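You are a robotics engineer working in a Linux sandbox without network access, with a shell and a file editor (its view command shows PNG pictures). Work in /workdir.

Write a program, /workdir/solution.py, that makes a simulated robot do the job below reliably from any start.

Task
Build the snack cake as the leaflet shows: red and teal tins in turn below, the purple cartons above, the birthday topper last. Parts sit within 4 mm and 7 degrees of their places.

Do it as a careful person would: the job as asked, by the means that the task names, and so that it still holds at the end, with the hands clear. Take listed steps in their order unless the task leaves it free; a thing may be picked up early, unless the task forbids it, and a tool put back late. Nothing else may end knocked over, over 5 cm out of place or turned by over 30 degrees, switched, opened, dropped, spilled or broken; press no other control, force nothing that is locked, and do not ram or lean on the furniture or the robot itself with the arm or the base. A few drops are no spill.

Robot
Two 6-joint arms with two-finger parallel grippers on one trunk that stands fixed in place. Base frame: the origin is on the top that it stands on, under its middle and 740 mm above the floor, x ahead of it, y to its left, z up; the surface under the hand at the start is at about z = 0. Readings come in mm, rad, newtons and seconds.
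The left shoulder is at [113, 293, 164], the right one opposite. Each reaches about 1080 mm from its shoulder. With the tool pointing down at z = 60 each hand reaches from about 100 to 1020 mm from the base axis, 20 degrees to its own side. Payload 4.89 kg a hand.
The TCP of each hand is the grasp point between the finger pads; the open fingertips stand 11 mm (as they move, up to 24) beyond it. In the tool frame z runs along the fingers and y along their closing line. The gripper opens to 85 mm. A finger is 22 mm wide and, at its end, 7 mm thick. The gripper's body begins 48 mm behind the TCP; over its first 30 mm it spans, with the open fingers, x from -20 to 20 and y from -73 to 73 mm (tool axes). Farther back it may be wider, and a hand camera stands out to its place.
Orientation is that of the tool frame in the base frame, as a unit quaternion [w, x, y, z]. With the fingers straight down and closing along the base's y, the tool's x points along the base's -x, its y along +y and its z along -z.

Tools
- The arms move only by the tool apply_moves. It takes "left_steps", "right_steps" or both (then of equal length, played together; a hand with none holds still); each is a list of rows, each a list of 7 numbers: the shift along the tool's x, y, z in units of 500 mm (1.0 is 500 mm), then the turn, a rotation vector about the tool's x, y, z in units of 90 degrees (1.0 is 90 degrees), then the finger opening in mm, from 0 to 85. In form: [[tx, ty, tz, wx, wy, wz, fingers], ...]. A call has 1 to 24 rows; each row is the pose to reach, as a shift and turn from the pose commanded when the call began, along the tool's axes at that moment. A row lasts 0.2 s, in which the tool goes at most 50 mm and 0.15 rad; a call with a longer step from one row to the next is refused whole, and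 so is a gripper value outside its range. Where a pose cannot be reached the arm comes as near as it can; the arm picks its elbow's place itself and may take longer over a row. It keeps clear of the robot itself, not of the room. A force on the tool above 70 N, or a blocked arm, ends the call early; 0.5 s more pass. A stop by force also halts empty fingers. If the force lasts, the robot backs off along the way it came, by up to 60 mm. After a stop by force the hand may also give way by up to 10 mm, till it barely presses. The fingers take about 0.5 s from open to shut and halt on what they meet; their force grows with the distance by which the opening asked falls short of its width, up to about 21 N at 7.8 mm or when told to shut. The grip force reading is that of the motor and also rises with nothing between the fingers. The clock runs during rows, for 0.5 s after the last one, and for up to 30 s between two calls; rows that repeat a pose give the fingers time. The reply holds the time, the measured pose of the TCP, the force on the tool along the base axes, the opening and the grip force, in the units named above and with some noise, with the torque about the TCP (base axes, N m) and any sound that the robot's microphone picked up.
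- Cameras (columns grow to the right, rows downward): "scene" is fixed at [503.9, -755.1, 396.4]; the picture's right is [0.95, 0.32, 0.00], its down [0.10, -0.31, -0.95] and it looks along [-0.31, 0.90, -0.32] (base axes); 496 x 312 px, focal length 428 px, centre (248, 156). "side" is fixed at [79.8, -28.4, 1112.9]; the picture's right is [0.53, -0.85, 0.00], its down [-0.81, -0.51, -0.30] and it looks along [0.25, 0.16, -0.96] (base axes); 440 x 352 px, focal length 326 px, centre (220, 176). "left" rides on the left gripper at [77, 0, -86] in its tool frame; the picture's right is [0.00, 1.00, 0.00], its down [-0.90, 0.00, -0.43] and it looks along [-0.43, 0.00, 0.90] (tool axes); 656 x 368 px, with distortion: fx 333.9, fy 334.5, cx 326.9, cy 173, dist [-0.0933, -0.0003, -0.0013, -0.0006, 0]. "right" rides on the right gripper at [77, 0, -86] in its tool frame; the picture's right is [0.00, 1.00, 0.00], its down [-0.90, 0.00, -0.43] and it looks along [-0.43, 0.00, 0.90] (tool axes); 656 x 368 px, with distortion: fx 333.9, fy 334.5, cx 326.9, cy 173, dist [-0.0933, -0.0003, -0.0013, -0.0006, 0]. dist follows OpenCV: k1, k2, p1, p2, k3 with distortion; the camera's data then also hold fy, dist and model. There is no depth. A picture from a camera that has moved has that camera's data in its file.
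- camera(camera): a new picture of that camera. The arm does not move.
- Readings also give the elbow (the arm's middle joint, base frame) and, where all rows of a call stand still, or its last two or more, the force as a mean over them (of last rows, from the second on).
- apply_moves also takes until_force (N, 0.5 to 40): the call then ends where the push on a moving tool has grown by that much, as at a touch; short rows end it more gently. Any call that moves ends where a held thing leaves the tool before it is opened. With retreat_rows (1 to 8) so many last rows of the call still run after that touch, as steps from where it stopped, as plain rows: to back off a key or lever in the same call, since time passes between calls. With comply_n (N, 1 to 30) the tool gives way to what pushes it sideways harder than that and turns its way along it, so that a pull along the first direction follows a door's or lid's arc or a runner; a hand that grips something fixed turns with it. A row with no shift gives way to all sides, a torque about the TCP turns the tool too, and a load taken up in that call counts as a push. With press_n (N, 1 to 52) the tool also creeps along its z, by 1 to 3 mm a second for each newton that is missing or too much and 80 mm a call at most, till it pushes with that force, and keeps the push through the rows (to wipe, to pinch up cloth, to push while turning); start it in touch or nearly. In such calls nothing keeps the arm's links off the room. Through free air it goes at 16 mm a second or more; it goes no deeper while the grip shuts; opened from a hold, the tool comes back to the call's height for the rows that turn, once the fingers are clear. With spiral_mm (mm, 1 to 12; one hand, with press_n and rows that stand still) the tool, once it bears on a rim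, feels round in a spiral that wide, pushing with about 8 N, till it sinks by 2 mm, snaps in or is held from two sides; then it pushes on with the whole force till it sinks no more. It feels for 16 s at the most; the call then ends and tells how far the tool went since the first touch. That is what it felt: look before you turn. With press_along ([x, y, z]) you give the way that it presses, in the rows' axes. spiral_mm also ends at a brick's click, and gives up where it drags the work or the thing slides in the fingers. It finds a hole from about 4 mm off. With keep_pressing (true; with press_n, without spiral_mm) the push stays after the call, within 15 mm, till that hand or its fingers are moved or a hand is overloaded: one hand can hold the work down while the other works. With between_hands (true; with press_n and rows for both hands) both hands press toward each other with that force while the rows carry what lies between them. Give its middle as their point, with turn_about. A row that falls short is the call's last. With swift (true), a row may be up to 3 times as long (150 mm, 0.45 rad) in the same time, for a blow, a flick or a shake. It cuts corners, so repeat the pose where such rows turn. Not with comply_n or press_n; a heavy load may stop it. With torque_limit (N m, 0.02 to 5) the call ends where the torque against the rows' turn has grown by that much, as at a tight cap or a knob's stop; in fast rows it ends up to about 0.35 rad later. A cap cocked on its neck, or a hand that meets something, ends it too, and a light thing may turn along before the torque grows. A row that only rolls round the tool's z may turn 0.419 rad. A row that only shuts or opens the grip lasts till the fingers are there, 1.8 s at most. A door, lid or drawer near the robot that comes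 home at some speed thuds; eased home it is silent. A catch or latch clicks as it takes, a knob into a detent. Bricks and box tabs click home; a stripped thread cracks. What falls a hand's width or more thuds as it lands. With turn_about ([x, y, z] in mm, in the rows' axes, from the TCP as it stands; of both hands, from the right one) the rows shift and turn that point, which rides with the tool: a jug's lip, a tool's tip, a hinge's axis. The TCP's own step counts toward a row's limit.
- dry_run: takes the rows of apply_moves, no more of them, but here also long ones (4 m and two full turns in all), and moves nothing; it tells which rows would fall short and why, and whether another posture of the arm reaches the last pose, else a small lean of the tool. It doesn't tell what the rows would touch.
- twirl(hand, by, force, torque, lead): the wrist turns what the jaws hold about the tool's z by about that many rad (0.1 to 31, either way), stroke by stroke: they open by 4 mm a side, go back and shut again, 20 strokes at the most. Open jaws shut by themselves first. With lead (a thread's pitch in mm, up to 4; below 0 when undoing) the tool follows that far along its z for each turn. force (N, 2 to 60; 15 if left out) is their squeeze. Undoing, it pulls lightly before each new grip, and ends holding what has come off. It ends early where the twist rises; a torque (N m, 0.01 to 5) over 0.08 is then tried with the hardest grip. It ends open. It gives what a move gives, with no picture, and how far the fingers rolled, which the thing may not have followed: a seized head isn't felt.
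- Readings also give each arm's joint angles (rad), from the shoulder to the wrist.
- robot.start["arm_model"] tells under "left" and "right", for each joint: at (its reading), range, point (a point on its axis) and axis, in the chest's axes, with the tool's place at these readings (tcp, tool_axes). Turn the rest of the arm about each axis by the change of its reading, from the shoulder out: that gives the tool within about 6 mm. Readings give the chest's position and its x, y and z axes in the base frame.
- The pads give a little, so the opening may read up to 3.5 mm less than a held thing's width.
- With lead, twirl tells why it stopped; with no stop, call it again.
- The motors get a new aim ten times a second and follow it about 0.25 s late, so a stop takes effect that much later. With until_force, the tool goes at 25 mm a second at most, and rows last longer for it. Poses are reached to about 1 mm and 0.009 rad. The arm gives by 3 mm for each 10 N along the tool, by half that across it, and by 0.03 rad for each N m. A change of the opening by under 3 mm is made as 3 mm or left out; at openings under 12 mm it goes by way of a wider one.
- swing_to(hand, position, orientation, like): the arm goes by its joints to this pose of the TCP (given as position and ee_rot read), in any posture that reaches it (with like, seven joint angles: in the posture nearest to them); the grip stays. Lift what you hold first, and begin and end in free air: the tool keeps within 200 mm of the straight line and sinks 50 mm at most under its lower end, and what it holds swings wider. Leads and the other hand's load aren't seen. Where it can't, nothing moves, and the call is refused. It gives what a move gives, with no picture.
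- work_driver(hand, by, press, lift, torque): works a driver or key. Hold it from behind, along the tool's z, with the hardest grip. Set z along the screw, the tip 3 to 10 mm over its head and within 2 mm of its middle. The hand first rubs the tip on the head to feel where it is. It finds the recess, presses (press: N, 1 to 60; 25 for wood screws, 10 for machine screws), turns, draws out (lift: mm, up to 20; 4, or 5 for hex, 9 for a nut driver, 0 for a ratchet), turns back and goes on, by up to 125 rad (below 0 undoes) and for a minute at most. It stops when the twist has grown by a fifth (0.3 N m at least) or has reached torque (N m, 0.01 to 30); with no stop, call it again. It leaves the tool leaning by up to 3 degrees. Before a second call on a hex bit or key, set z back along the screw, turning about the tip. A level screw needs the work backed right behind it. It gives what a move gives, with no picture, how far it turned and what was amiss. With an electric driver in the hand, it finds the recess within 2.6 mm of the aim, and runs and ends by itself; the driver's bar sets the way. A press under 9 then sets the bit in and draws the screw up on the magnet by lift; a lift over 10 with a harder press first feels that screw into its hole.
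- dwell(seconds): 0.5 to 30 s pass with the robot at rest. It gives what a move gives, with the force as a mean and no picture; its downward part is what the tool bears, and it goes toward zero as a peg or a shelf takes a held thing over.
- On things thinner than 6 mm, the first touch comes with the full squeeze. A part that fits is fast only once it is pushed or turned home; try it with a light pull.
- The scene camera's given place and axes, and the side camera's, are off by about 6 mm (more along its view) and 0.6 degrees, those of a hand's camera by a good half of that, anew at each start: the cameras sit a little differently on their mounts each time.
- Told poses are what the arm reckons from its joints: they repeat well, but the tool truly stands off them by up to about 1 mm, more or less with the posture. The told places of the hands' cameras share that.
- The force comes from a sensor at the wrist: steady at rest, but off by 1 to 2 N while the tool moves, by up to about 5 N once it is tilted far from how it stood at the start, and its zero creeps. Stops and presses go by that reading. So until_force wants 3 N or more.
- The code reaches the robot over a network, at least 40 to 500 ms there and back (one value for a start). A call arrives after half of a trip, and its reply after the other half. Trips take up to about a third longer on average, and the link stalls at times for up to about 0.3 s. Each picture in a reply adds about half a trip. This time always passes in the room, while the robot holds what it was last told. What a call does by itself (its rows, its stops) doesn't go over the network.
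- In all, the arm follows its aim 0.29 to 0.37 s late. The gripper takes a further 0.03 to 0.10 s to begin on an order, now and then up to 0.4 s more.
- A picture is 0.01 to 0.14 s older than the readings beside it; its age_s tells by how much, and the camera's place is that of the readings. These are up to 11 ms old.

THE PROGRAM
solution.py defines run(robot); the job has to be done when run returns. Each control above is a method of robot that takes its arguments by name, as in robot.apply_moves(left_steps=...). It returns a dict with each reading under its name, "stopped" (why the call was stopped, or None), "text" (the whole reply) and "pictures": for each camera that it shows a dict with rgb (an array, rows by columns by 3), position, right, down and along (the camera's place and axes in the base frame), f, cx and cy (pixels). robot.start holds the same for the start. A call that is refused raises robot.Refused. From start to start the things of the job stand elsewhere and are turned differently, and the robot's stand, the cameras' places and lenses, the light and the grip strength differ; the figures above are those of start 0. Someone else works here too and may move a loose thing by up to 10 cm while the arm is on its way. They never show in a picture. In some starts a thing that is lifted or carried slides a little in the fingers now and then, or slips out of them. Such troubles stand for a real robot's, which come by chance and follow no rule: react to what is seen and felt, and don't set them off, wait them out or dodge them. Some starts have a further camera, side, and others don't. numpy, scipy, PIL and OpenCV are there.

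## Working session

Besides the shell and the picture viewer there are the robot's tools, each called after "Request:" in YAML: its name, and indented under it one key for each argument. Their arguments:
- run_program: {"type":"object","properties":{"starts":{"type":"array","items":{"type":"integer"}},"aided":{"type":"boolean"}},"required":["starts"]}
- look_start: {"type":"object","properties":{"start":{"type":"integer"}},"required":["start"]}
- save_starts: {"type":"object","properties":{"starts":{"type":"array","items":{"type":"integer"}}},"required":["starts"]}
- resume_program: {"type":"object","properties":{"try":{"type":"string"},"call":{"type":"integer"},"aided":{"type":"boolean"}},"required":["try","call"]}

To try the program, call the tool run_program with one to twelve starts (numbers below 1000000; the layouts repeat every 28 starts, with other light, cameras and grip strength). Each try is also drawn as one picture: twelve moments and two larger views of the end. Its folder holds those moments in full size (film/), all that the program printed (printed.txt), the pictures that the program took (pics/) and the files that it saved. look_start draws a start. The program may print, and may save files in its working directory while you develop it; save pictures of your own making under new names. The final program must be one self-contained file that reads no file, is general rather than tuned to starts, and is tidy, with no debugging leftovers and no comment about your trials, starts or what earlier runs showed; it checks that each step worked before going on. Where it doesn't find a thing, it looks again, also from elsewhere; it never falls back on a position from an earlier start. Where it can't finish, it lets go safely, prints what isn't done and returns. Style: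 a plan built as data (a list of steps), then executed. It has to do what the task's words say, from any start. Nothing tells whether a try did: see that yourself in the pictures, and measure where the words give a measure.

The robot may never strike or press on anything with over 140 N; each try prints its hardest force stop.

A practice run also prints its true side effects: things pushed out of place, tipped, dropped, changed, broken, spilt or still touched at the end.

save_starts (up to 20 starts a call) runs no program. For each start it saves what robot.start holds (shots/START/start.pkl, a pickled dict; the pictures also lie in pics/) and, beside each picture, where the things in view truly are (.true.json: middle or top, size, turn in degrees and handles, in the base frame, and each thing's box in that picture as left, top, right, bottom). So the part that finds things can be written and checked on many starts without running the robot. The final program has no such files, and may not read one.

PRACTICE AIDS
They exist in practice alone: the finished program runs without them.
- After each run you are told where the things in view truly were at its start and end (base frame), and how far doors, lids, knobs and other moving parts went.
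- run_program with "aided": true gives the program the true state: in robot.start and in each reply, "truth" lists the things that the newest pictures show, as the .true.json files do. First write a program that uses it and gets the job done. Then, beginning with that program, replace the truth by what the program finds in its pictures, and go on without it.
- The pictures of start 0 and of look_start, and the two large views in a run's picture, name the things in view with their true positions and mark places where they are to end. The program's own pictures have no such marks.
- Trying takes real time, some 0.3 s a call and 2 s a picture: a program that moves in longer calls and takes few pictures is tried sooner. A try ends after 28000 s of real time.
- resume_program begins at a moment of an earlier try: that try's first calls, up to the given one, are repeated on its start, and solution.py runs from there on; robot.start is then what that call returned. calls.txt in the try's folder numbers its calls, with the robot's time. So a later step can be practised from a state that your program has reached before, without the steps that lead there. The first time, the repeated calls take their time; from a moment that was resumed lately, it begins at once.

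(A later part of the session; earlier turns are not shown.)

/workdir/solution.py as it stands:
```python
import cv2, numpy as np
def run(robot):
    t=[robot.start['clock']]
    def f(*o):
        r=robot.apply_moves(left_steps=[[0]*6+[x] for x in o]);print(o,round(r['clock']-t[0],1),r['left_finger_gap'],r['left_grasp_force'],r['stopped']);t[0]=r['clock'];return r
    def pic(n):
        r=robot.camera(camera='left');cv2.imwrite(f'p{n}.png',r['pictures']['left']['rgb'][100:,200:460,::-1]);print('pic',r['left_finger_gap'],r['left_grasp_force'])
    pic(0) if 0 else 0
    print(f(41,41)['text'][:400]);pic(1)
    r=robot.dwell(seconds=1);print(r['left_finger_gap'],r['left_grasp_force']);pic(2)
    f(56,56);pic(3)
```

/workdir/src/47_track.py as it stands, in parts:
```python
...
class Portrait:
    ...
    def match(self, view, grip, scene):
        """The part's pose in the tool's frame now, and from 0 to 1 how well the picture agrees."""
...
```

View /tmp/a.png

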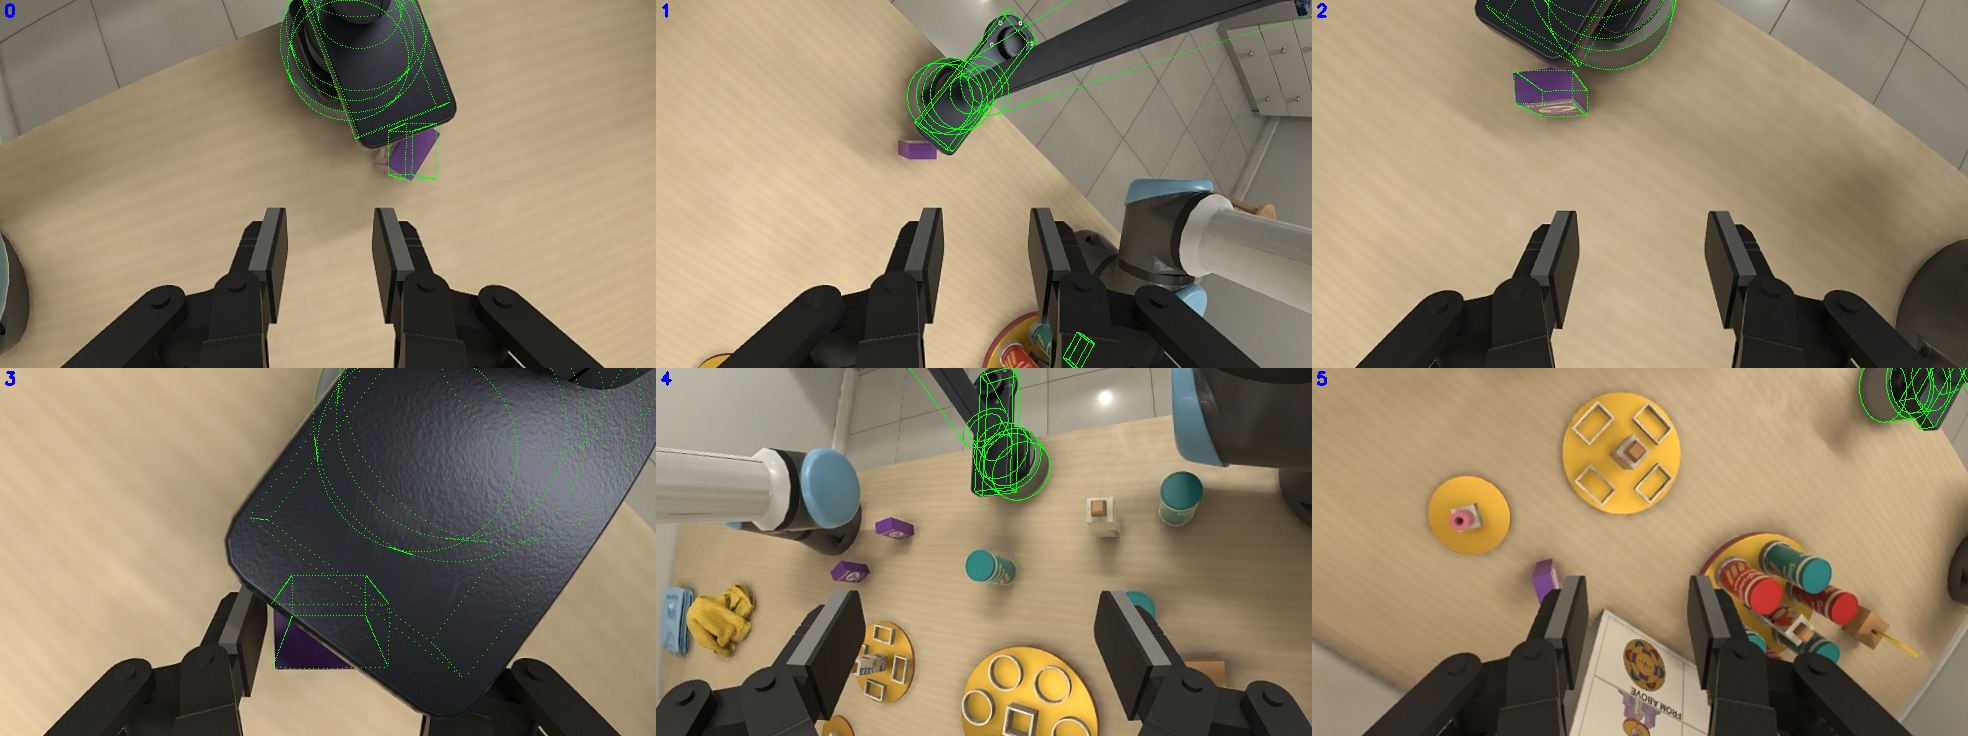

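```bash
cd /workdir/runs; python - <<'E'
import re,glob
for f in sorted(glob.glob('046*/log.txt')):
    cur=None;T=[]
    out=[]
    for l in open(f):
        if l.startswith('=='):
            cur=' '.join(l.split()[1:3])+' '+('L' if 'left' in l else 'R');T=[]
        m=re.match(r'\s+touch (\S+) (\S+) (\S+)',l)
        if m: T.append((float(m[1]),float(m[2]),float(m[3])))
        if l.startswith('  gap') and T:
            w=42 if 'tin' in cur else 20 if T[0][1]<27 else 36
            odd=any(g-(w-u)>1.3 for u,g,_ in T)
            if odd or f[4:11] in('start16',): print(f[4:11],cur,'ODD' if odd else '',' '.join('%.1f:%.1f/%.1f'%(w-u,g,F) for u,g,F in T))
            out.append(len(T));T=[]
    print(f[4:11],out)
E
sed -n 78,92p 046_start16/calls.txt | cut -c1-150; cat ../dev/x_sq2.py | head -50
```

```text
start11 [7, 3, 4, 2, 2, 4, 4, 7, 5, 6]
start12 red tin R ODD 41.0:41.5/1.0 40.9:41.5/1.8 40.8:42.2/1.0 40.8:41.5/1.0 40.7:41.5/1.7
start12 carton True R ODD 35.0:35.7/1.0 34.9:35.4/1.6 34.8:35.7/1.4 34.8:35.4/1.1 34.7:36.7/0.0 34.4:34.7/1.3 34.4:34.7/0.3 34.1:34.3/1.1 34.0:34.7/1.5
start12 carton True L ODD 35.0:35.7/1.3 34.9:35.4/1.1 34.8:35.7/0.8 34.8:35.4/1.5 34.7:36.7/0.1 34.4:35.4/0.0 34.2:34.3/0.8 34.1:35.4/0.9 34.0:34.3/1.4
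start12 carton True R ODD 35.0:35.4/1.1 34.9:36.0/0.9 34.8:35.4/1.3 34.8:34.7/0.0 34.5:35.4/0.2 34.3:34.7/1.0 34.2:35.4/0.5 34.1:34.7/1.1 34.0:35.4/0.6 33.9:34.3/1.5
start12 [4, 5, 4, 4, 6, 3, 9, 9, 11, 10]
start13 [7, 5, 4, 3, 2, 2, 5, 6, 2, 3]
start15 [3, 3, 3, 4, 3, 3, 5, 5, 3, 5]
start16 red tin L  41.0:41.6/2.3
start16 teal tin L ODD 41.0:43.0/0.1 40.8:41.3/0.1 40.5:40.2/0.1 40.2:40.2/0.0 40.0:40.2/0.0 39.8:40.2/0.0 39.5:39.2/0.1 39.2:39.2/0.0 39.0:39.2/0.1 38.8:39.2/0.0 38.5:38.5/0.0 38.2:38.5/0.0
start16 teal tin L  41.0:41.6/0.8 40.9:41.6/2.1
start16 teal tin R  41.0:41.3/0.8 40.9:41.3/0.3 40.7:41.3/0.2 40.4:40.2/0.0 40.2:40.2/0.1 39.9:40.2/0.0 39.7:40.2/0.1 39.4:39.2/0.1 39.2:39.2/0.0 38.9:39.2/0.0 38.7:39.2/0.0 38.4:38.5/0.4
start16 teal tin L  41.0:41.3/0.1 40.8:41.3/0.0 40.5:40.2/0.2 40.2:40.2/0.1 40.0:40.2/0.0 39.8:40.2/0.1 39.5:39.5/0.5 39.4:39.5/0.4 39.2:39.5/0.1 38.9:39.5/1.4
start16 red tin L  41.0:41.6/1.0 40.9:41.6/0.6 40.8:41.3/1.8
start16 red tin L  41.0:41.6/1.2 40.9:41.6/0.7 40.8:41.3/1.9
start16 teal tin L  41.0:41.6/0.7 40.9:41.6/2.3
start16 carton True L  35.0:35.7/0.5 34.9:35.3/2.3
start16 carton True R  35.0:35.7/1.7 34.9:35.7/1.2 34.8:35.3/1.8
start16 carton True R  35.0:35.7/1.2 34.9:35.7/0.5 34.8:35.3/1.6 34.8:35.7/1.1 34.7:35.3/2.1
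start16 carton True R  35.0:35.7/0.8 34.9:35.7/1.1 34.8:35.3/2.0
start16 [1, 12, 2, 12, 10, 3, 3, 2, 2, 3, 5, 3]
start18 [3, 6, 5, 2, 3, 7, 4, 5, 2, 5, 4]
start2/ [3, 3, 2, 2, 2, 2, 5, 3, 3, 3]
start22 [1, 2, 4, 5, 2, 4, 3, 5, 4, 5]
start24 [1, 3, 6, 3, 3, 3, 3, 6, 3, 3]
start26 carton True R ODD 35.0:35.6/1.4 34.9:35.6/0.9 34.8:35.2/1.4 34.8:35.6/0.7 34.7:35.2/1.3 34.6:36.7/0.0 34.4:34.8/0.1 34.1:34.8/0.1 33.9:34.1/0.7 33.8:34.1/0.3 33.5:34.1/0.1 33.3:33.7/1.0
start26 [5, 4, 2, 5, 4, 2, 9, 5, 12, 4]
start27 [1, 3, 2, 5, 2, 2]
start9/ carton True L ODD 35.0:35.7/1.1 34.9:35.9/0.9 34.8:35.3/1.4 34.8:35.7/0.9 34.7:35.3/1.2 34.6:36.8/0.0 34.4:34.9/0.1 34.1:34.0/0.6 34.0:34.0/0.5 33.9:34.0/0.1 33.7:34.0/0.1 33.4:33.6/0.7
start9/ [2, 5, 2, 4, 2, 2, 2, 4, 2, 4, 12]
78 160.3 s apply_moves
79 160.4 s camera
80 162.0 s apply_moves
81 165.5 s apply_moves
82 165.6 s camera
83 167.4 s apply_moves
84 168.7 s apply_moves
85 170.0 s apply_moves
86 171.2 s apply_moves
87 172.5 s apply_moves
88 173.8 s apply_moves
89 175.1 s apply_moves
90 176.2 s apply_moves
91 177.5 s apply_moves
92 178.8 s apply_moves
def _run(robot):
    t=[0]
    def raw(rows,show=False):
        r=[[0,0,z/500,0,0,0,o] for z,o in rows]
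        x=robot.apply_moves(left_steps=r,right_steps=r)
        s=f"{x['clock']-t[0]:.1f}:{x['left_finger_gap']}/{x['left_grasp_force']},{x['right_finger_gap']}/{x['right_grasp_force']}";t[0]=x['clock']
        if show: log(x['text'])
        return s
    raw([(0,56)]*2,True)
    for name,z in(('move',5),('still',0)):
        out=[]
        for n in range(90):
            out.append(raw([(z,40)])+' '+raw([(-z,56)]))
        log('==',name);[log(o) for o in out]
```

```bash
cd /workdir; cat dev/x_sq.py; echo ----; cat dev/x_crush.py; echo ----; grep -l "x_sq\|def raw" runs/*/solution.py | head -20; for d in $(grep -l "def raw" runs/*/solution.py | xargs -n1 dirname | head -3); do echo $d; head -c 1800 $d/log.txt; done
```

```text
def _run(robot):
    b=Builder(robot,make_plan());cell=b.cell;_detect(cell);cell.lost=[];b.cake=cell.all(BOARD)[0]
    tins=[t for t in cell.things if t.kind in(RED_TIN,TEAL_TIN)]
    def state(arm,t0): return f"{cell.reading['clock']-t0:.1f}:{arm.gap}/{float(arm.read('grasp_force'))}"+('!' if cell.reading['stopped'] else '')
    def raw(arm,*rows):
        t0=cell.reading['clock']
        cell.reading=robot.apply_moves(**{arm.side+'_steps':[[0,0,z/500,0,0,0,o] for z,o in rows]})
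        return state(arm,t0)
    def goto(t):
        for arm in sorted(cell.arms,key=lambda a:norm(a.linkage.shoulder-t.pose[:3,3])):
            for cost,tool,w in sorted(holds(t.kind,0),key=lambda h:(h[2],h[0]))[:1]:
                T=[t.pose@a@tool for a in alike(t.kind)];c=strain(arm,T,w,t,arm.free_pans())
                if c.min()<np.inf:
                    try: arm.other.make_way([T[c.argmin()]]);arm.fingers(w+SPARE_OPENING);arm.go(T[c.argmin()]);return arm,w
                    except Trouble as e: log(e)
        raise Trouble('skip')
    log('max',raw(cell.arms[0],(0,0)))
    def touch(arm,w,under,least):
        o=[]
        for k in range(6):
            o.append(raw(arm,(0,w-under)))
            if arm.read('grasp_force')>=least: break
            raw(arm,(0,w+4))
        return ','.join(o)
    def air(arm,w): return [touch(arm,w,1,1.5),raw(arm,(-5,w-1)),raw(arm,(0,w-4)),raw(arm,(5,w-4))]
    def wait(arm,w): r=[touch(arm,w,1,1.5)];robot.dwell(seconds=3);return r+[raw(arm,(0,w-4))]
    def light(arm,w): return [touch(arm,w,.5,.4),raw(arm,(0,w-3.5))]
    def lifting(arm,w): return [touch(arm,w,1,1.5),raw(arm,(-5,w-4)),raw(arm,(5,w-4))]
    def twirl(arm,w):
        t0=cell.reading['clock'];T=arm.pose;cell.reading=robot.twirl(hand=arm.side,by=-.15,force=4,lead=-1);r=[state(arm,t0),cell.reading['text'][-260:].replace('\n',' '),str(change(T,arm.pose))]
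        arm.opening=w+SPARE_OPENING;arm.aim=arm.pose;arm.fingers(arm.opening);arm.glide(T);return r
    def carry(arm,w):
        r=[touch(arm,w,1,2)];arm.opening=w-1;arm.aim=T=arm.pose
        arm.glide(shifted(T,120*UP),42)
        for k in range(3): arm.glide(shifted(T,(0,50*(-1)**k,200)),42)
        arm.glide(shifted(T,120*UP),42);arm.glide(shifted(T,8*UP),42);F=[]
        for k in range(11): raw(arm,(1,w-1));F.append(float(arm.read('force')[2]))
        return r+[str(F).replace(' ','')]
    jobs=list(zip(tins,[air,wait,light,twirl,lifting,carry]))+list(zip(cell.all(CARTON),[air,light,twirl,carry]))
    for t,job in jobs:
        try: arm,w=goto(t)
        except Trouble as e: log(e);continue
        O=w+SPARE_OPENING
        for n in range(1 if job is carry else 3):
            try: r=job(arm,w)
            except Trouble as e: r=[str(e)]
            log(t.kind.name[:3],job.__name__,*r);raw(arm,(0,O))
            if any('!' in x for x in r): break
        log('   after',raw(arm,(0,w-1)));raw(arm,(0,O));arm.opening=O;arm.aim=arm.pose;arm.glide(shifted(arm.aim,70*UP))
----
def _run(robot):
    b=Builder(robot,make_plan());cell=b.cell;_detect(cell);cell.lost=[];b.cake=cell.all(BOARD)[0]
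    for t,under in zip([t for t in cell.things if t.kind in(RED_TIN,TEAL_TIN)][:4]+cell.all(CARTON)[:2],(3,5,8,14,4,14)):
        g=next(grasps(cell.arms,t,t.pose),None)
        if not g: continue
        arm=g.arm;T=t.pose@g.tool;arm.other.make_way([T]);arm.fingers(g.width+14);arm.go(T);arm.fingers(g.width-under);r=cell.reading
        print(t.kind.name,t.pose[:2,3],under,arm.gap,arm.read('grasp_force'),r['stopped'],[l for l in r['text'].split('\n') if 'sound' in l or 'heard' in l]);robot.dwell(seconds=3);arm.fingers(g.width+14);arm.withdraw();arm.look()
----
runs/012_start1/solution.py
runs/012_start29/solution.py
runs/013_start29/solution.py
runs/014_start57/solution.py
runs/015_start29/solution.py
runs/016_start29/solution.py
runs/017_start29/solution.py
runs/018_start29/solution.py
runs/019_start29/solution.py
runs/020_start29/solution.py
runs/021_start29/solution.py
runs/022_start1/solution.py
runs/035_start29/solution.py
runs/035_start3/solution.py
runs/036_start0/solution.py
runs/036_start1/solution.py
runs/036_start29/solution.py
runs/036_start3/solution.py
runs/037_start29/solution.py
runs/037_start3/solution.py
runs/012_start1
survey 16 0.00
== still2 2 1.4:41.3/3.4 2.3:39.1/0.1!1.2:39.1/0.0
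== move 4 1.9:40.8/3.1 1.9:40.8/3.2 2.2:40.3/2.0 2.0:40.3/1.0!1.1:40.3/1.0
== moveramp 2 2.9:40.3/2.5 2.3:40.3/0.7!1.2:40.3/1.3
== still6 7 2.1:41.3/3.7 2.3:40.8/5.2 2.1:41.3/2.9 2.1:41.3/3.4 2.3:41.3/2.6 2.3:40.3/1.8!1.2:40.3/1.5 2.2:40.3/1.0!1.1:40.3/0.4
== stillramp 40 2.2:41.3/3.7 2.0:41.3/3.5 2.0:41.3/3.2 2.0:41.3/3.5 2.0:41.3/4.0 1.9:41.3/3.1 1.9:41.3/3.5 1.9:41.3/3.6 1.9:41.3/3.1 1.9:40.8/5.0 2.1:41.3/3.3 1.9:41.3/3.5 1.9:41.3/3.7 1.9:41.3/3.5 1.9:41.3/3.1 1.9:41.3/3.2 2.0:41.3/3.6 2.2:40.8/5.6 2.2:41.3/3.3 2.0:40.8/4.9 2.0:40.8/4.9 2.2:41.3/3.7 2.0:41.3/3.4 2.0:41.3/3.6 2.2:40.8/5.6 2.2:40.8/5.3 2.2:40.8/4.8 2.2:41.3/3.2 2.2:40.8/5.0 2.0:41.3/3.4 2.2:40.8/5.0 2.2:40.8/5.5 2.1:41.3/4.4 1.9:41.3/3.8 1.9:41.3/3.6 1.9:41.3/3.2 1.9:41.3/5.8 2.1:41.3/3.4 2.1:41.3/5.2 2.1:41.3/3.0
== movebig 40 1.7:41.3/5.7 1.8:41.3/3.3 1.8:41.3/5.1 1.8:41.3/3.8 1.8:41.3/5.4 1.7:41.3/3.6 1.7:41.3/5.3 1.7:41.3/4.9 1.8:41.3/5.0 1.8:41.3/3.4 1.8:41.3/5.5 2.3:40.8/4.5 1.8:41.3/3.3 1.8:41.3/5.1 1.8:41.3/4.2 1.8:41.3/5.2 1.7:41.3/3.3 1.8:41.3/5.4 1.8:41.3/3.9 1.8:41.3/5.0 1.8:41.3/3.9 1.8:41.3/5.6 1.7:41.3/2.8 1.7:41.3/5.3 1.7:41.3/4.3 1.8:41.3/5.3 1.8:41.3/3.5 1.8:41.3/5.1 1.7:41.3/3.5 1.7:41.3/5.3 1.7:41.3/3.3 1.7:41.3/5.6 1.8:41.3/2.7 1.8:41.3/5.7 1.8:41.3/3.8 1.8:41.3/4.6 1.7:41.3/3.9 1.7:41.3/5.3 1.7:41.3/3.3 1.7:41.3/5.6
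runs/012_start29
survey 16 0.00
== still2 4 1.4:41.2/5.4 1.4:41.2/4.2 1.4:41.2/4.4 2.0:40.0/0.0!1.2:40.0/0.0
== move 40 2.0:40.8/3.0 1.9:40.8/3.2 2.0:40.8/3.4 2.0:40.8/4.1 1.9:40.8/3.5 2.0:40.8/3.7 2.0:40.8/3.7 2.0:40.8/3.9 1.9:40.8/4.0 2.0:40.8/4.0 2.0:40.8/4.0 2.0:40.8/3.3 2.0:40.8/3.2 2.0:40.8/3.8 2.0:40.8/3.4 2.0:40.8/3.5 1.9:40.8/3.7 2.0:40.8/4.2 2.0:40.8/3.9 2.0:40.8/3.4 2.0:40.8/3.5 1.9:40.8/3.8 2.0:40.8/3.6 2.0:40.8/4.5 1.9:40.8/3.6 2.1:40.8/3.4 2.0:40.8/3.2 2.0:40.8/3.3 2.0:40.8/3.4 2.0:40.8/4.1 2.0:40.8/3.4 2.0:40.8/3.7 1.9:40.8/4.1 2.0:40.8/4.0 2.0:40.8/4.4 2.0:40.8/3.7 2.0:40.8/3.5 2.0:40.8/4.2 2.0:40.8/4.2 2.0:40.8/3.1
== moveramp 5 2.4:40.8/5.0 2.4:40.8/4.5 2.3:40.8/3.4 2.4:40.8/4.8 2.6:39.3/0.1!1.2:39.3/0.0
== still6 40 2.2:41.2/5.8 2.2:41.2/4.3 2.1:40.8/5.3 2.2:40.8/4.2 2.2:40.8/3.4 2.1:40.8/3.9 2.2:40.8/4.2 2.2:40.8/4.6 2.2:40.8/3.5 2.2:40.8/3.7 2.2:40.8/4.0 2.2:40.8/4.1 2.2:40.8/3.5 2.2:40.8/3.7 2.1:40.8/3.9 2.2:40.8/3.8 2.2:40.8/3.4 2.2:40.8/3.6 2.2:40.8/4.1 2.2:40.8/3.8 2.6:40.8/3.5 2.2:40.8/4.0 2.2:40.8/3.7 2.2:40.8/3.5 2.1:40.8/3.9 2.2:40.8/4.1 2.2:40.8/3.6 2.2:40.8/3.8 2.2:40.8/4.0 2.2:40.8/3.5 2.2:40.8/3.8 2.2:40.8/4.2 2.2:40.8/3.6 2.1:40.8/3.8 2.2:40.8/4.1 2.2:40.8/4.1 2.2:40.8/3.8 2.1:40.8/3.1 2.2:40.8/3.3 2.2:40.8/3.5
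== stillramp 3 2.2:41.2/4.3 2.0:41.2/4.2 2.6:39.3/0.2!1.2:39.3/0.0
== movebig 34 1.8:41.2/6.3 1.8:41.2/5.3 2.5:41.2/4.4 1.8:41.2/4.1 1.8:41.2/4.0 1.8:41.2/4.1 1.8:41.2/3.9 1.8:41.2/4.1 1.8:41.2/3.5 1.8:41.2/4.2 1.7:41.2/3.9 1.8:41.2/4.1 1.8:41.2/4.2 1.8:41.2/3.9 1.8:41.2/3.7 1.8:41.2/4.4 1.8:41.2/4.1 1.7:41.2/4.4 1.7:41.2/3.9 1.8:41.2/3.8 1.8:41.2/4.7 1.8:41.2/4.1 1.8:41.2/4.2 1.8:41.2/4.7 1.8:41.2/4.2 1.8:41.2/3.6 1.9:41.2/4.2 1.8:41.2/4.1 1.8:41.2/3.8 1.8:41.2/4.0 1.8:41.2/3.9 1.8:41.2/4.2 1.8:41.2/4.7 1.8:38.7/0.0!1.1:38.7/0.3
runs/013_start29
clock: 1.4
left_position: [451.5, 536.3, 302.3]
left_ee_rot: [0.001, 0.0, 1.0, 0.0]
left_force: [-0.2, 0.2, 0.0]
left_mean force: [0.05, 0.07, -0.03]
left_moment: [-0.03, -0.02, 0.01]
left_finger_gap: 56.4
left_grasp_force: 0.3
left_joint angles: [-0.623, -0.251, 0.0, 1.902, 1.653, 1.569, -0.623]
left_elbow: [-20.9, 353.0, 576.1]
right_position: [558.5, -53.2, 337.6]
right_ee_rot: [0.0, 0.0, 1.0, 0.0]
right_force: [-0.2, 0.0, 0.0]
right_mean force: [-0.08, 0.0, -0.01]
right_moment: [-0.01, -0.02, 0.0]
right_finger_gap: 56.4
right_grasp_force: 0.1
right_joint angles: [0.415, 0.267, 0.0, 1.29, 1.557, 1.571, 0.415]
right_elbow: [159.9, -368.0, 574.0]
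left joints allow a turn about the tool's z of: [2.443, -3.665]
right joints allow a turn about the tool's z of: [2.618, -3.316]
chest position: [0.0, 0.1, 164.0]
chest axes: [[1.0, 0.0, 0.0], [0.0, 1.0, 0.0], [0.0, 0.0, 1.0]]
== move
1.0:40.4/0.1,40.4/0.2 1.0:56.4/0.1,56.4/0.0
1.6:40.4/0.0,40.4/0.0 1.0:56.4/0.0,56.4/0.0
1.0:40.4/0.1,40.4/0.1 1.6:56.4/0.0,56.4/0.1
1.7:40.4/0.1,40.4/0.0 1.0:56.4/0.0,56.4/0.0
1.0:40.4/0.1,40.4/0.1 1.0:56.4/0.2,56.4/0.1
1.6:40.4/0.1,40.4/0.0 1.7:56.4/0.1,56.4/0.0
1.7:40.4/0.0,40.4/0.1 1.7:56.4/0.0,56.4/0.1
1.0:40.4/0.1,40.4/0.2 1.7:56.4/0.1,56.4/0.1
1.6:40.4/0.0,40.4/0.0 1.7:56.4/0.0,56.4/0.1
1.0:40.4/0.0,40.4/0.0 1.0:56.4/0.0,56.4/0.0
1.0:40.4/0.1,40.4/0.0 1.6:56.4/0.1,56.4/0.0
1.7:40.4/0.0,40.4/0.0 1.7:56.4/0.1,56.4/0.0
1.6:40.4/0.0,40.4/0.0 1.7:56.4/0.0,56.4/0.0
1.7:40.4/0.0,40.4/0.0 1.0:56.4/0.0,56.4/0.1
1.7:40.4/0.0,40.4/0.1 1.0:56.4/0.1,56.4/0.0
1.0:40.4/0.1,40.4/0.0 1.0:56.4/0.0,56.4/0.1
1.7:40.4/0.1,40.4/0.0 1.6:56.4/0.1,56.4/0.0
1.0:40.4/0.0,40.4/0.0 1.6:56.4/0.0,56.4/0.0
1.7:40.4/0.0,40.4/0.0 1.7:56.4/0.0,56.4/0.1
1.0:40.4/0.0,40.4/0.0 1.0:56.4/0.1,56.4/0.1
1.7:40.4/0.1,40.4/0.1 1.6:56.xargs: dirname: terminated by signal 13
```

```bash
cd /workdir/runs; python - <<'E'
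import re,glob,collections
S=collections.Counter();O=collections.Counter()
for f in sorted(glob.glob('0[34]*/log.txt')):
    cur=None;T=[]
    for l in open(f):
        if l.startswith('=='):
            cur=' '.join(l.split()[1:3]);T=[]
        m=re.match(r'\s+touch (\d\S*) (\d\S*) (\d\S*)',l)
        if m: T.append((float(m[1]),float(m[2]),float(m[3])))
        elif T:
            w=42 if 'tin' in cur else 20 if T[0][1]<27 else 36
            for i,(u,g,F) in enumerate(T):
                key=(w,'first' if i==0 else 'u%.1f'%(u//.2*.2));S[key]+=1
                if g-(w-u)>1.3 or (F<.3 and i and T[i-1][2]>.8):
                    O[key]+=1;print(f[:11],cur,' '.join('%.1f:%.1f/%.1f'%(w-u,g,F) for u,g,F in T[:i+4]));break
            T=[]
for k in sorted(S): print(k,S[k],O[k])
E
for r in 014 015 016 017 018 019 020 021 022 035 036 037; do for d in ${r}_*; do echo "## $d $(wc -c < $d/log.txt)"; done; done; sed -n '/^def _run/,$p' 022_start1/solution.py | tail -22; head -c 1500 022_start1/log.txt
```

```text
038_start3/ red tin 41.0:41.6/1.0 40.9:41.6/0.2 40.7:41.2/2.3
038_start3/ teal tin 41.0:41.6/1.5 40.9:41.6/0.1 40.7:41.2/2.1
044_start2/ carton True 35.0:35.6/1.2 34.9:35.6/0.2 34.7:35.3/1.9
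046_start11 teal tin 41.0:41.2/1.2 40.9:41.6/1.4 40.8:41.6/0.5 40.8:41.2/1.5 40.7:41.2/1.1 40.6:41.6/0.1 40.4:41.2/1.5
046_start12 red tin 41.0:41.5/1.0 40.9:41.5/1.8 40.8:42.2/1.0 40.8:41.5/1.0 40.7:41.5/1.7
046_start12 carton True 35.0:35.7/1.0 34.9:35.4/1.6 34.8:35.7/1.4 34.8:35.4/1.1 34.7:36.7/0.0 34.4:34.7/1.3 34.4:34.7/0.3 34.1:34.3/1.1
046_start12 carton True 35.0:35.7/1.3 34.9:35.4/1.1 34.8:35.7/0.8 34.8:35.4/1.5 34.7:36.7/0.1 34.4:35.4/0.0 34.2:34.3/0.8 34.1:35.4/0.9
046_start12 carton True 35.0:35.4/0.7 34.9:36.0/1.2 34.8:35.4/1.2 34.8:35.7/1.2 34.7:35.4/1.4 34.6:35.4/1.4 34.5:34.7/0.0 34.3:34.3/1.0 34.2:34.7/1.0 34.1:34.3/0.9
046_start12 carton True 35.0:35.4/1.1 34.9:36.0/0.9 34.8:35.4/1.3 34.8:34.7/0.0 34.5:35.4/0.2 34.3:34.7/1.0 34.2:35.4/0.5
046_start13 red tin 41.0:41.7/1.0 40.9:41.7/0.0 40.7:41.7/1.9
046_start13 carton True 35.0:35.5/1.3 34.9:35.1/1.4 34.8:35.5/0.1 34.6:35.1/1.2 34.5:35.1/2.1
046_start16 teal tin 41.0:43.0/0.1 40.8:41.3/0.1 40.5:40.2/0.1 40.2:40.2/0.0
046_start18 carton True 35.0:35.7/0.0 34.8:35.1/1.7 34.7:35.1/0.0 34.4:35.1/2.3
046_start24 teal tin 41.0:41.3/0.9 40.9:41.7/0.1 40.7:41.3/1.6 40.6:41.3/0.7 40.5:41.7/0.6
046_start26 carton True 35.0:35.6/1.1 34.9:35.6/0.4 34.7:35.2/1.5 34.6:34.8/0.1 34.3:34.8/0.1 34.1:34.3/1.0 34.0:34.3/1.1
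046_start26 carton True 35.0:35.6/1.4 34.9:35.6/0.9 34.8:35.2/1.4 34.8:35.6/0.7 34.7:35.2/1.3 34.6:36.7/0.0 34.4:34.8/0.1 34.1:34.8/0.1 33.9:34.1/0.7
046_start9/ carton True 35.0:35.7/1.1 34.9:35.9/0.9 34.8:35.3/1.4 34.8:35.7/0.9 34.7:35.3/1.2 34.6:36.8/0.0 34.4:34.9/0.1 34.1:34.0/0.6 34.0:34.0/0.5
(20, 'first') 9 0
(20, 'u1.0') 6 0
(20, 'u1.2') 1 0
(36, 'first') 116 0
(36, 'u1.0') 100 2
(36, 'u1.2') 70 6
(36, 'u1.4') 15 2
(36, 'u1.6') 7 0
(36, 'u1.8') 7 0
(36, 'u2.2') 7 0
(36, 'u2.4') 7 0
(36, 'u2.6') 7 0
(36, 'u2.8') 7 0
(36, 'u3.2') 7 0
(42, 'first') 211 1
(42, 'u1.0') 123 5
(42, 'u1.2') 74 1
(42, 'u1.4') 16 0
(42, 'u1.6') 5 0
(42, 'u1.8') 4 0
(42, 'u2.0') 1 0
(42, 'u2.2') 4 0
(42, 'u2.4') 4 0
(42, 'u2.6') 1 0
(42, 'u2.8') 3 0
(42, 'u3.0') 2 0
(42, 'u3.2') 2 0
(42, 'u3.4') 1 0
## 014_start57 3944
## 015_start29 
## 016_start29 
## 017_start29 
## 018_start29 
## 019_start29 
## 020_start29 
## 021_start29 
## 022_start1 5603
## 035_start29 6828
## 035_start3 3984
## 036_start0 2115
## 036_start1 2415
## 036_start29 1225
## 036_start3 1487
## 037_start29 3293
## 037_start3 1107
    b=Builder(robot,make_plan());cell=b.cell;cell.detect()
    tins=[t for t in cell.things if t.kind in(RED_TIN,TEAL_TIN)]
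    def raw(arm,rows):
        t0=cell.reading['clock']
        cell.reading=robot.apply_moves(**{arm.side+'_steps':[[0,0,z/500,0,0,0,o] for z,o in rows]})
        return (round(cell.reading['clock']-t0,1),arm.gap,float(arm.read('grasp_force')),'STOP' if cell.reading['stopped'] else '')
    def goto(t,hold=0):
        k=t.kind;keep=k.holds;k.holds=keep[hold:hold+1]
        for g in grasps(cell.arms,t,shifted(t.pose,UP*130)):
            g.seat=shifted(t.pose,UP*130)
            if b.has_way(g): break
        k.holds=keep
        arm=g.arm;arm.fingers(g.width+SPARE_OPENING);arm.go(t.pose@g.tool);return arm
    cs=cell.all(CARTON)
    jobs=[(t,0,56,a) for t,a in zip(tins,(41,41,41.3,41.3,41.6,41.6))]+[(t,1,50,a) for t,a in zip(cs,(35,35.3,35.6,36))]
    for t,hold,O,A in jobs:
        arm=goto(t,hold);out=[];raw(arm,[(0,O)]);bad=0
        for n in range(30):
            r1=raw(arm,[(0,A)]);r2=raw(arm,[(0,A-3)]);r3=raw(arm,[(0,O)]);out.append((r1,r2,r3))
            bad+=bool(r1[3] or r2[3])
            if bad>1: break
        log('==',t.kind.name,A,len(out),' '.join(f"{a[1]}/{a[2]}{a[3]}>{b[1]}/{b[2]}{b[3]}" for a,b,c in out))
survey 16 0.00
== red tin 41 30 41.5/0.6>40.1/7.0 41.5/0.1>40.1/6.6 41.5/0.0>40.1/6.5 41.3/0.0>40.1/5.9 41.5/0.0>40.1/5.8 41.5/0.0>40.1/6.6 41.3/0.1>39.6/9.2 41.3/0.0>39.6/5.6 41.3/0.0>39.6/5.5 41.3/0.0>39.6/5.5 41.3/0.1>39.6/5.4 41.3/0.0>39.6/4.7 41.3/0.1>39.6/5.4 41.3/0.0>39.6/5.1 41.3/0.0>39.6/5.2 41.3/0.1>39.6/5.7 41.3/0.1>39.6/5.6 41.3/0.0>39.6/5.2 41.3/0.1>39.6/4.8 41.3/0.0>39.6/5.2 41.3/0.0>39.6/5.8 41.3/0.1>39.6/5.3 41.3/0.0>39.6/5.0 41.3/0.1>39.6/4.8 41.3/0.1>39.6/5.7 41.3/0.0>39.6/5.1 41.3/0.1>39.6/5.2 41.3/0.1>39.6/5.0 41.3/0.0>39.6/5.3 41.3/0.1>39.6/5.2
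== teal tin 41 30 41.5/0.3>39.6/5.0 41.5/0.0>39.6/5.4 41.3/0.2>39.6/4.9 41.3/0.0>39.6/5.3 41.3/0.1>39.6/5.2 41.3/0.0>39.6/4.8 41.3/0.2>39.6/4.7 41.3/0.0>39.6/5.4 41.3/0.0>39.6/4.8 41.3/0.1>39.6/5.5 41.3/0.0>39.6/5.3 41.3/0.0>39.6/5.3 41.3/0.1>39.6/4.9 41.3/0.1>39.6/5.1 41.3/0.2>39.6/5.3 41.3/0.0>39.6/5.4 41.3/0.2>39.6/5.5 41.3/0.1>39.6/5.6 41.3/0.0>39.6/5.2 41.3/0.1>39.6/5.2 41.3/0.0>39.6/5.4 41.3/0.0>39.6/5.3 41.3/0.1>39.6/4.8 41.3/0.1>39.6/5.5 41.3/0.0>39.6/5.2 41.3/0.1>39.6/5.5 41.3/0.1>39.6/5.4 41.3/0.1>39.6/5.3 41.3/0.1>39.6/5.0 41.3/0.1>39.6/5.5
== red tin 41.30 30 41.5/0.3>40.1/5.7 41.5/0.1>40.3/4.7 42.0/0.0>40.1/5.5 42.0/0.1>40.3/5.7 42.0/0.1>40.1/5.1 42.0/0.0>40.1/5.6 42.0/0.0>40.1/5.5 41.5/0.0>40.1/5.7 42.0/0.0>40.3/4.9 42.0/0.0>40.1/4.9 42.0/0.0>40.1/5.3 42.0/0.1>40.1/4.9 41.5/0.0>40.1/5.8 42.0/0.0>40.1/9.5 41.5/0.0>40.1/4.7 41.5/0.2>40.1/4.9 41.5/0.0>40.1/5.7 41.5/0.0>40.1/5.1 41.5/0.0>40.1/5.6 41.5/0.1bash: 015_start29/log.txt: No such file or directory
bash: 016_start29/log.txt: No such file or directory
bash: 017_start29/log.txt: No such file or directory
bash: 018_start29/log.txt: No such file or directory
bash: 019_start29/log.txt: No such file or directory
bash: 020_start29/log.txt: No such file or directory
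bash: 021_start29/log.txt: No such file or directory
```

```bash
cd /workdir/runs; grep -o "^== [a-z ]* [0-9.]* [0-9]*\|[^ ]* [^ ]*STOP[^ ]* [^ ]*" 022_start1/log.txt | cut -c1-120; sed -n '/^def _run/,$p' 012_start1/solution.py | grep -n "still2\|movebig\|forms\|jobs" | cut -c1-400; for r in 035_start29 036_start0 037_start29; do echo "## $r"; sed -n '/^def _run/,$p' $r/solution.py | grep "def [a-z0-9]*(arm\|jobs=" | grep -v "def raw\|def state\|def goto" | cut -c1-220;  cut -c1-210 $r/log.txt | head -14; done
```

```text
== red tin 41 30
== teal tin 41 30
== red tin 41.30 30
== teal tin 41.30 30
== red tin 41.60 30
== teal tin 41.60 30
== carton 35 30
== carton 35.30 30
== carton 35.60 30
== carton 36 30
9:    S={'still2':[(0,A)]*2,
14:       'movebig':[(-6,O),(-3,A),(0,A),(0,A),(0,A)]}
## 035_start29
    jobs=list(zip(tins,[0]*6,[S(41,38,56),S(41,38,56),S(40.5,56),S(40,56),[[(0,41)],[(0,38)],[(0,56)]],S(42,39,56)]))
survey 16 0.00
== red tin [[(0, 41), (0, 41)], [(0, 38), (0, 38)], [(0, 56), (0, 56)]] 40
1.4:41.6/0.9>1.4:40.4/8.2 1.4:41.2/1.4>1.4:40.0/8.5 1.4:41.2/0.2>1.2:40.0/7.3 1.4:41.6/0.3>1.1:40.0/8.2 1.4:41.2/0.0>1.2:40.0/7.5 1.3:41.6/0.1>1.2:40.0/7.2 1.4:41.6/0.0>1.1:40.0/8.5 1.4:41.2/0.0>1.2:40.0/6.8 1.
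== teal tin [[(0, 41), (0, 41)], [(0, 38), (0, 38)], [(0, 56), (0, 56)]] 40
1.4:41.6/0.5>1.4:40.0/8.7 1.4:40.8/0.6>1.4:40.0/6.9 1.4:41.2/0.6>1.4:39.6/8.7 1.4:41.2/0.1>1.2:40.0/6.7 1.4:41.2/0.1>1.2:40.0/4.8 1.4:40.8/0.0>1.2:40.0/6.9 1.4:41.6/0.1>2.0:39.3/4.1 1.4:40.8/0.1>1.2:39.3/4.2 1.
== red tin [[(0, 40.5), (0, 40.5)], [(0, 56), (0, 56)]] 40
1.4:41.6/1.5 1.3:41.2/2.8 1.4:41.6/1.0 1.4:41.2/2.8 1.4:41.6/0.5 1.4:41.2/2.7 1.4:41.6/0.8 1.4:41.2/2.5 1.5:41.6/0.8 1.3:41.2/2.5 1.4:41.6/1.0 1.4:41.2/2.6 1.4:41.6/0.8 1.4:41.2/2.8 1.4:41.2/1.0 1.3:41.2/2.7 1.
== teal tin [[(0, 40), (0, 40)], [(0, 56), (0, 56)]] 40
1.3:41.2/4.1 1.4:41.2/3.7 1.4:41.2/4.1 1.3:41.2/3.6 1.4:41.2/4.2 1.4:41.2/4.1 1.3:41.2/3.7 1.4:41.2/3.6 1.4:41.2/3.9 1.4:41.2/4.3 1.4:41.2/4.1 1.4:41.2/4.1 1.3:41.2/4.0 1.4:41.2/3.8 1.4:41.2/3.8 1.4:41.2/3.4 1.
== red tin [[(0, 41)], [(0, 38)], [(0, 56)]] 40
1.2:41.6/1.5>1.2:40.8/10.8 1.1:41.6/1.2>1.2:40.8/10.2 1.2:41.6/1.5>1.2:40.8/10.0 1.2:41.6/0.8>1.2:40.8/10.5 1.4:41.6/0.8>1.2:40.8/10.1 1.2:41.6/1.3>1.2:40.8/10.2 1.1:41.6/1.5>1.2:40.8/10.0 1.2:41.6/1.7>1.2:40.8
== teal tin [[(0, 42), (0, 42)], [(0, 39), (0, 39)], [(0, 56), (0, 56)]] 11
1.4:42.0/0.6>1.8:40.8/8.6 1.4:42.4/0.0>1.1:41.2/6.1 1.4:42.0/0.0>1.4:41.2/7.0 1.4:42.4/0.1>1.2:41.2/6.4 1.3:42.4/0.0>1.3:41.2/8.3 1.4:42.4/0.1>1.2:41.2/5.4 1.4:42.0/0.6>2.0:40.4/7.1 1.5:42.0/0.0>1.1:40.8/4.3 1.
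the left arm was stopped: stopped in row 19 (left hand): the force on the tool passed its limit at 91 N (the readings are from after the stop); the commanded pose is now the measured one
## 036_start0
    jobs=list(zip(tins,[0]*6,[(40.5,),(40,),(41,45,40),(41,45,39.5),(41.3,39.6),(39.5,)]))
survey 16 0.00
skip
skip
== red tin (41, 45, 40) 1
1.7:41.7/0.4>2.4:39.9/0.1!
push -0.73 0.34 [-0.4,-0.2,3.0,3.2,3.0,3.6,3.1]
== teal tin (41, 45, 39.5) 16
1.8:41.7/0.3>1.7:40.8/3.0 1.6:41.1/1.2>1.6:40.8/2.7 1.7:41.1/0.7>1.6:40.8/2.8 1.8:41.1/1.1>1.7:40.8/3.2 1.7:41.1/0.6>1.6:40.8/2.9 1.6:41.1/1.6>1.6:40.8/3.2 1.6:41.1/0.5>1.7:40.8/2.8 1.6:41.1/0.9>1.5:40.8/2.9 1.
push -1.07 0.30 [-0.2,0.6,3.0,4.8,5.1,4.9,4.9]
== red tin (41.3, 39.6) 16
1.6:42.0/0.3>1.8:41.1/3.5 1.5:42.0/0.1>2.2:41.1/4.1 1.6:42.0/0.3>1.5:41.1/4.3 1.8:42.0/0.0>2.1:41.1/4.3 1.6:42.0/0.2>1.7:41.1/3.8 1.8:42.0/0.0>2.1:41.1/3.7 1.7:42.0/0.0>2.4:41.1/3.8 1.8:42.0/0.1>1.4:41.1/4.4 1.
push -0.77 0.08 [-0.3,-0.4,1.7,3.1,4.1,4.0,4.0]
== teal tin (39.5,) 16
1.6:41.7/2.8 1.6:41.1/3.9 1.6:41.7/3.7 1.7:41.1/3.4 1.7:41.7/2.3 1.6:41.1/3.8 1.6:41.7/3.0 1.6:41.1/3.8 1.8:41.7/2.3 1.6:41.1/3.3 1.6:41.7/2.8 1.6:41.1/3.1 1.7:41.7/2.7 1.6:41.1/3.7 1.6:41.7/2.2 1.7:41.1/3.4
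## 037_start29
    def touch(arm,w,under,least):
    def air(arm,w): return [touch(arm,w,1,1.5),raw(arm,(-5,w-1)),raw(arm,(0,w-4)),raw(arm,(5,w-4))]
    def wait(arm,w): r=[touch(arm,w,1,1.5)];robot.dwell(seconds=3);return r+[raw(arm,(0,w-4))]
    def light(arm,w): return [touch(arm,w,.5,.4),raw(arm,(0,w-3.5))]
    def lifting(arm,w): return [touch(arm,w,1,1.5),raw(arm,(-5,w-4)),raw(arm,(5,w-4))]
    def twirl(arm,w):
    def carry(arm,w):
    jobs=list(zip(tins,[air,wait,light,twirl,lifting,carry]))+list(zip(cell.all(CARTON),[air,light,twirl,carry]))
survey 16 0.00
max 1.4:0.0/30.5
red air 1.2:41.6/0.6,1.2:41.2/1.9 0.9:41.2/2.5 1.2:40.0/8.4 1.0:40.0/8.5
red air 1.2:41.6/0.2,1.2:41.6/0.1,1.2:41.6/0.0,1.2:41.6/0.0,1.0:41.6/0.1,1.0:41.6/0.1 1.6:41.6/0.0 1.7:40.0/7.8 1.0:40.0/8.8
red air 1.2:40.8/0.6,1.0:40.8/0.2,1.1:40.8/0.0,1.2:40.8/0.0,1.0:40.8/0.1,1.0:40.8/0.2 1.6:40.8/0.0 1.7:40.0/7.3 1.0:40.0/8.6
   after 1.6:41.6/0.1
tea wait 1.2:41.6/0.1,1.1:41.6/0.0,1.2:41.6/0.1,1.0:41.6/0.1,1.2:41.6/0.1,1.1:41.6/0.1 4.8:40.4/8.2
tea wait 1.2:41.2/0.8,1.2:41.2/0.4,1.3:41.2/0.5,1.2:41.2/0.1,1.0:41.2/0.1,1.0:41.2/0.0 4.7:40.4/6.5
tea wait 1.2:41.2/0.1,1.0:41.2/0.1,1.2:41.2/0.0,1.2:41.2/0.0,1.2:41.2/0.1,1.2:41.2/0.0 4.8:40.4/6.4
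   after 1.1:41.2/1.4
skip
tea twirl 5.2:30.8/0.0 .2 right_grasp_force: 0.0 right_joint angles: [0.415, 0.267, 0.0, 1.29, 1.557, 1.571, 0.415] right_elbow: [159.9, -368.0, 574.0] chest position: [0.0, 0.1, 164.0] chest axes: [[1.0, 0.0, 
tea twirl 5.1:29.2/0.0 .2 right_grasp_force: 0.1 right_joint angles: [0.415, 0.267, 0.0, 1.29, 1.557, 1.571, 0.415] right_elbow: [159.9, -368.0, 574.0] chest position: [0.0, 0.1, 164.0] chest axes: [[1.0, 0.0, 
tea twirl 5.4:29.2/0.1 .2 right_grasp_force: 0.1 right_joint angles: [0.415, 0.267, 0.0, 1.29, 1.557, 1.571, 0.415] right_elbow: [159.9, -368.0, 574.0] chest position: [0.0, 0.1, 164.0] chest axes: [[1.0, 0.0, 
```

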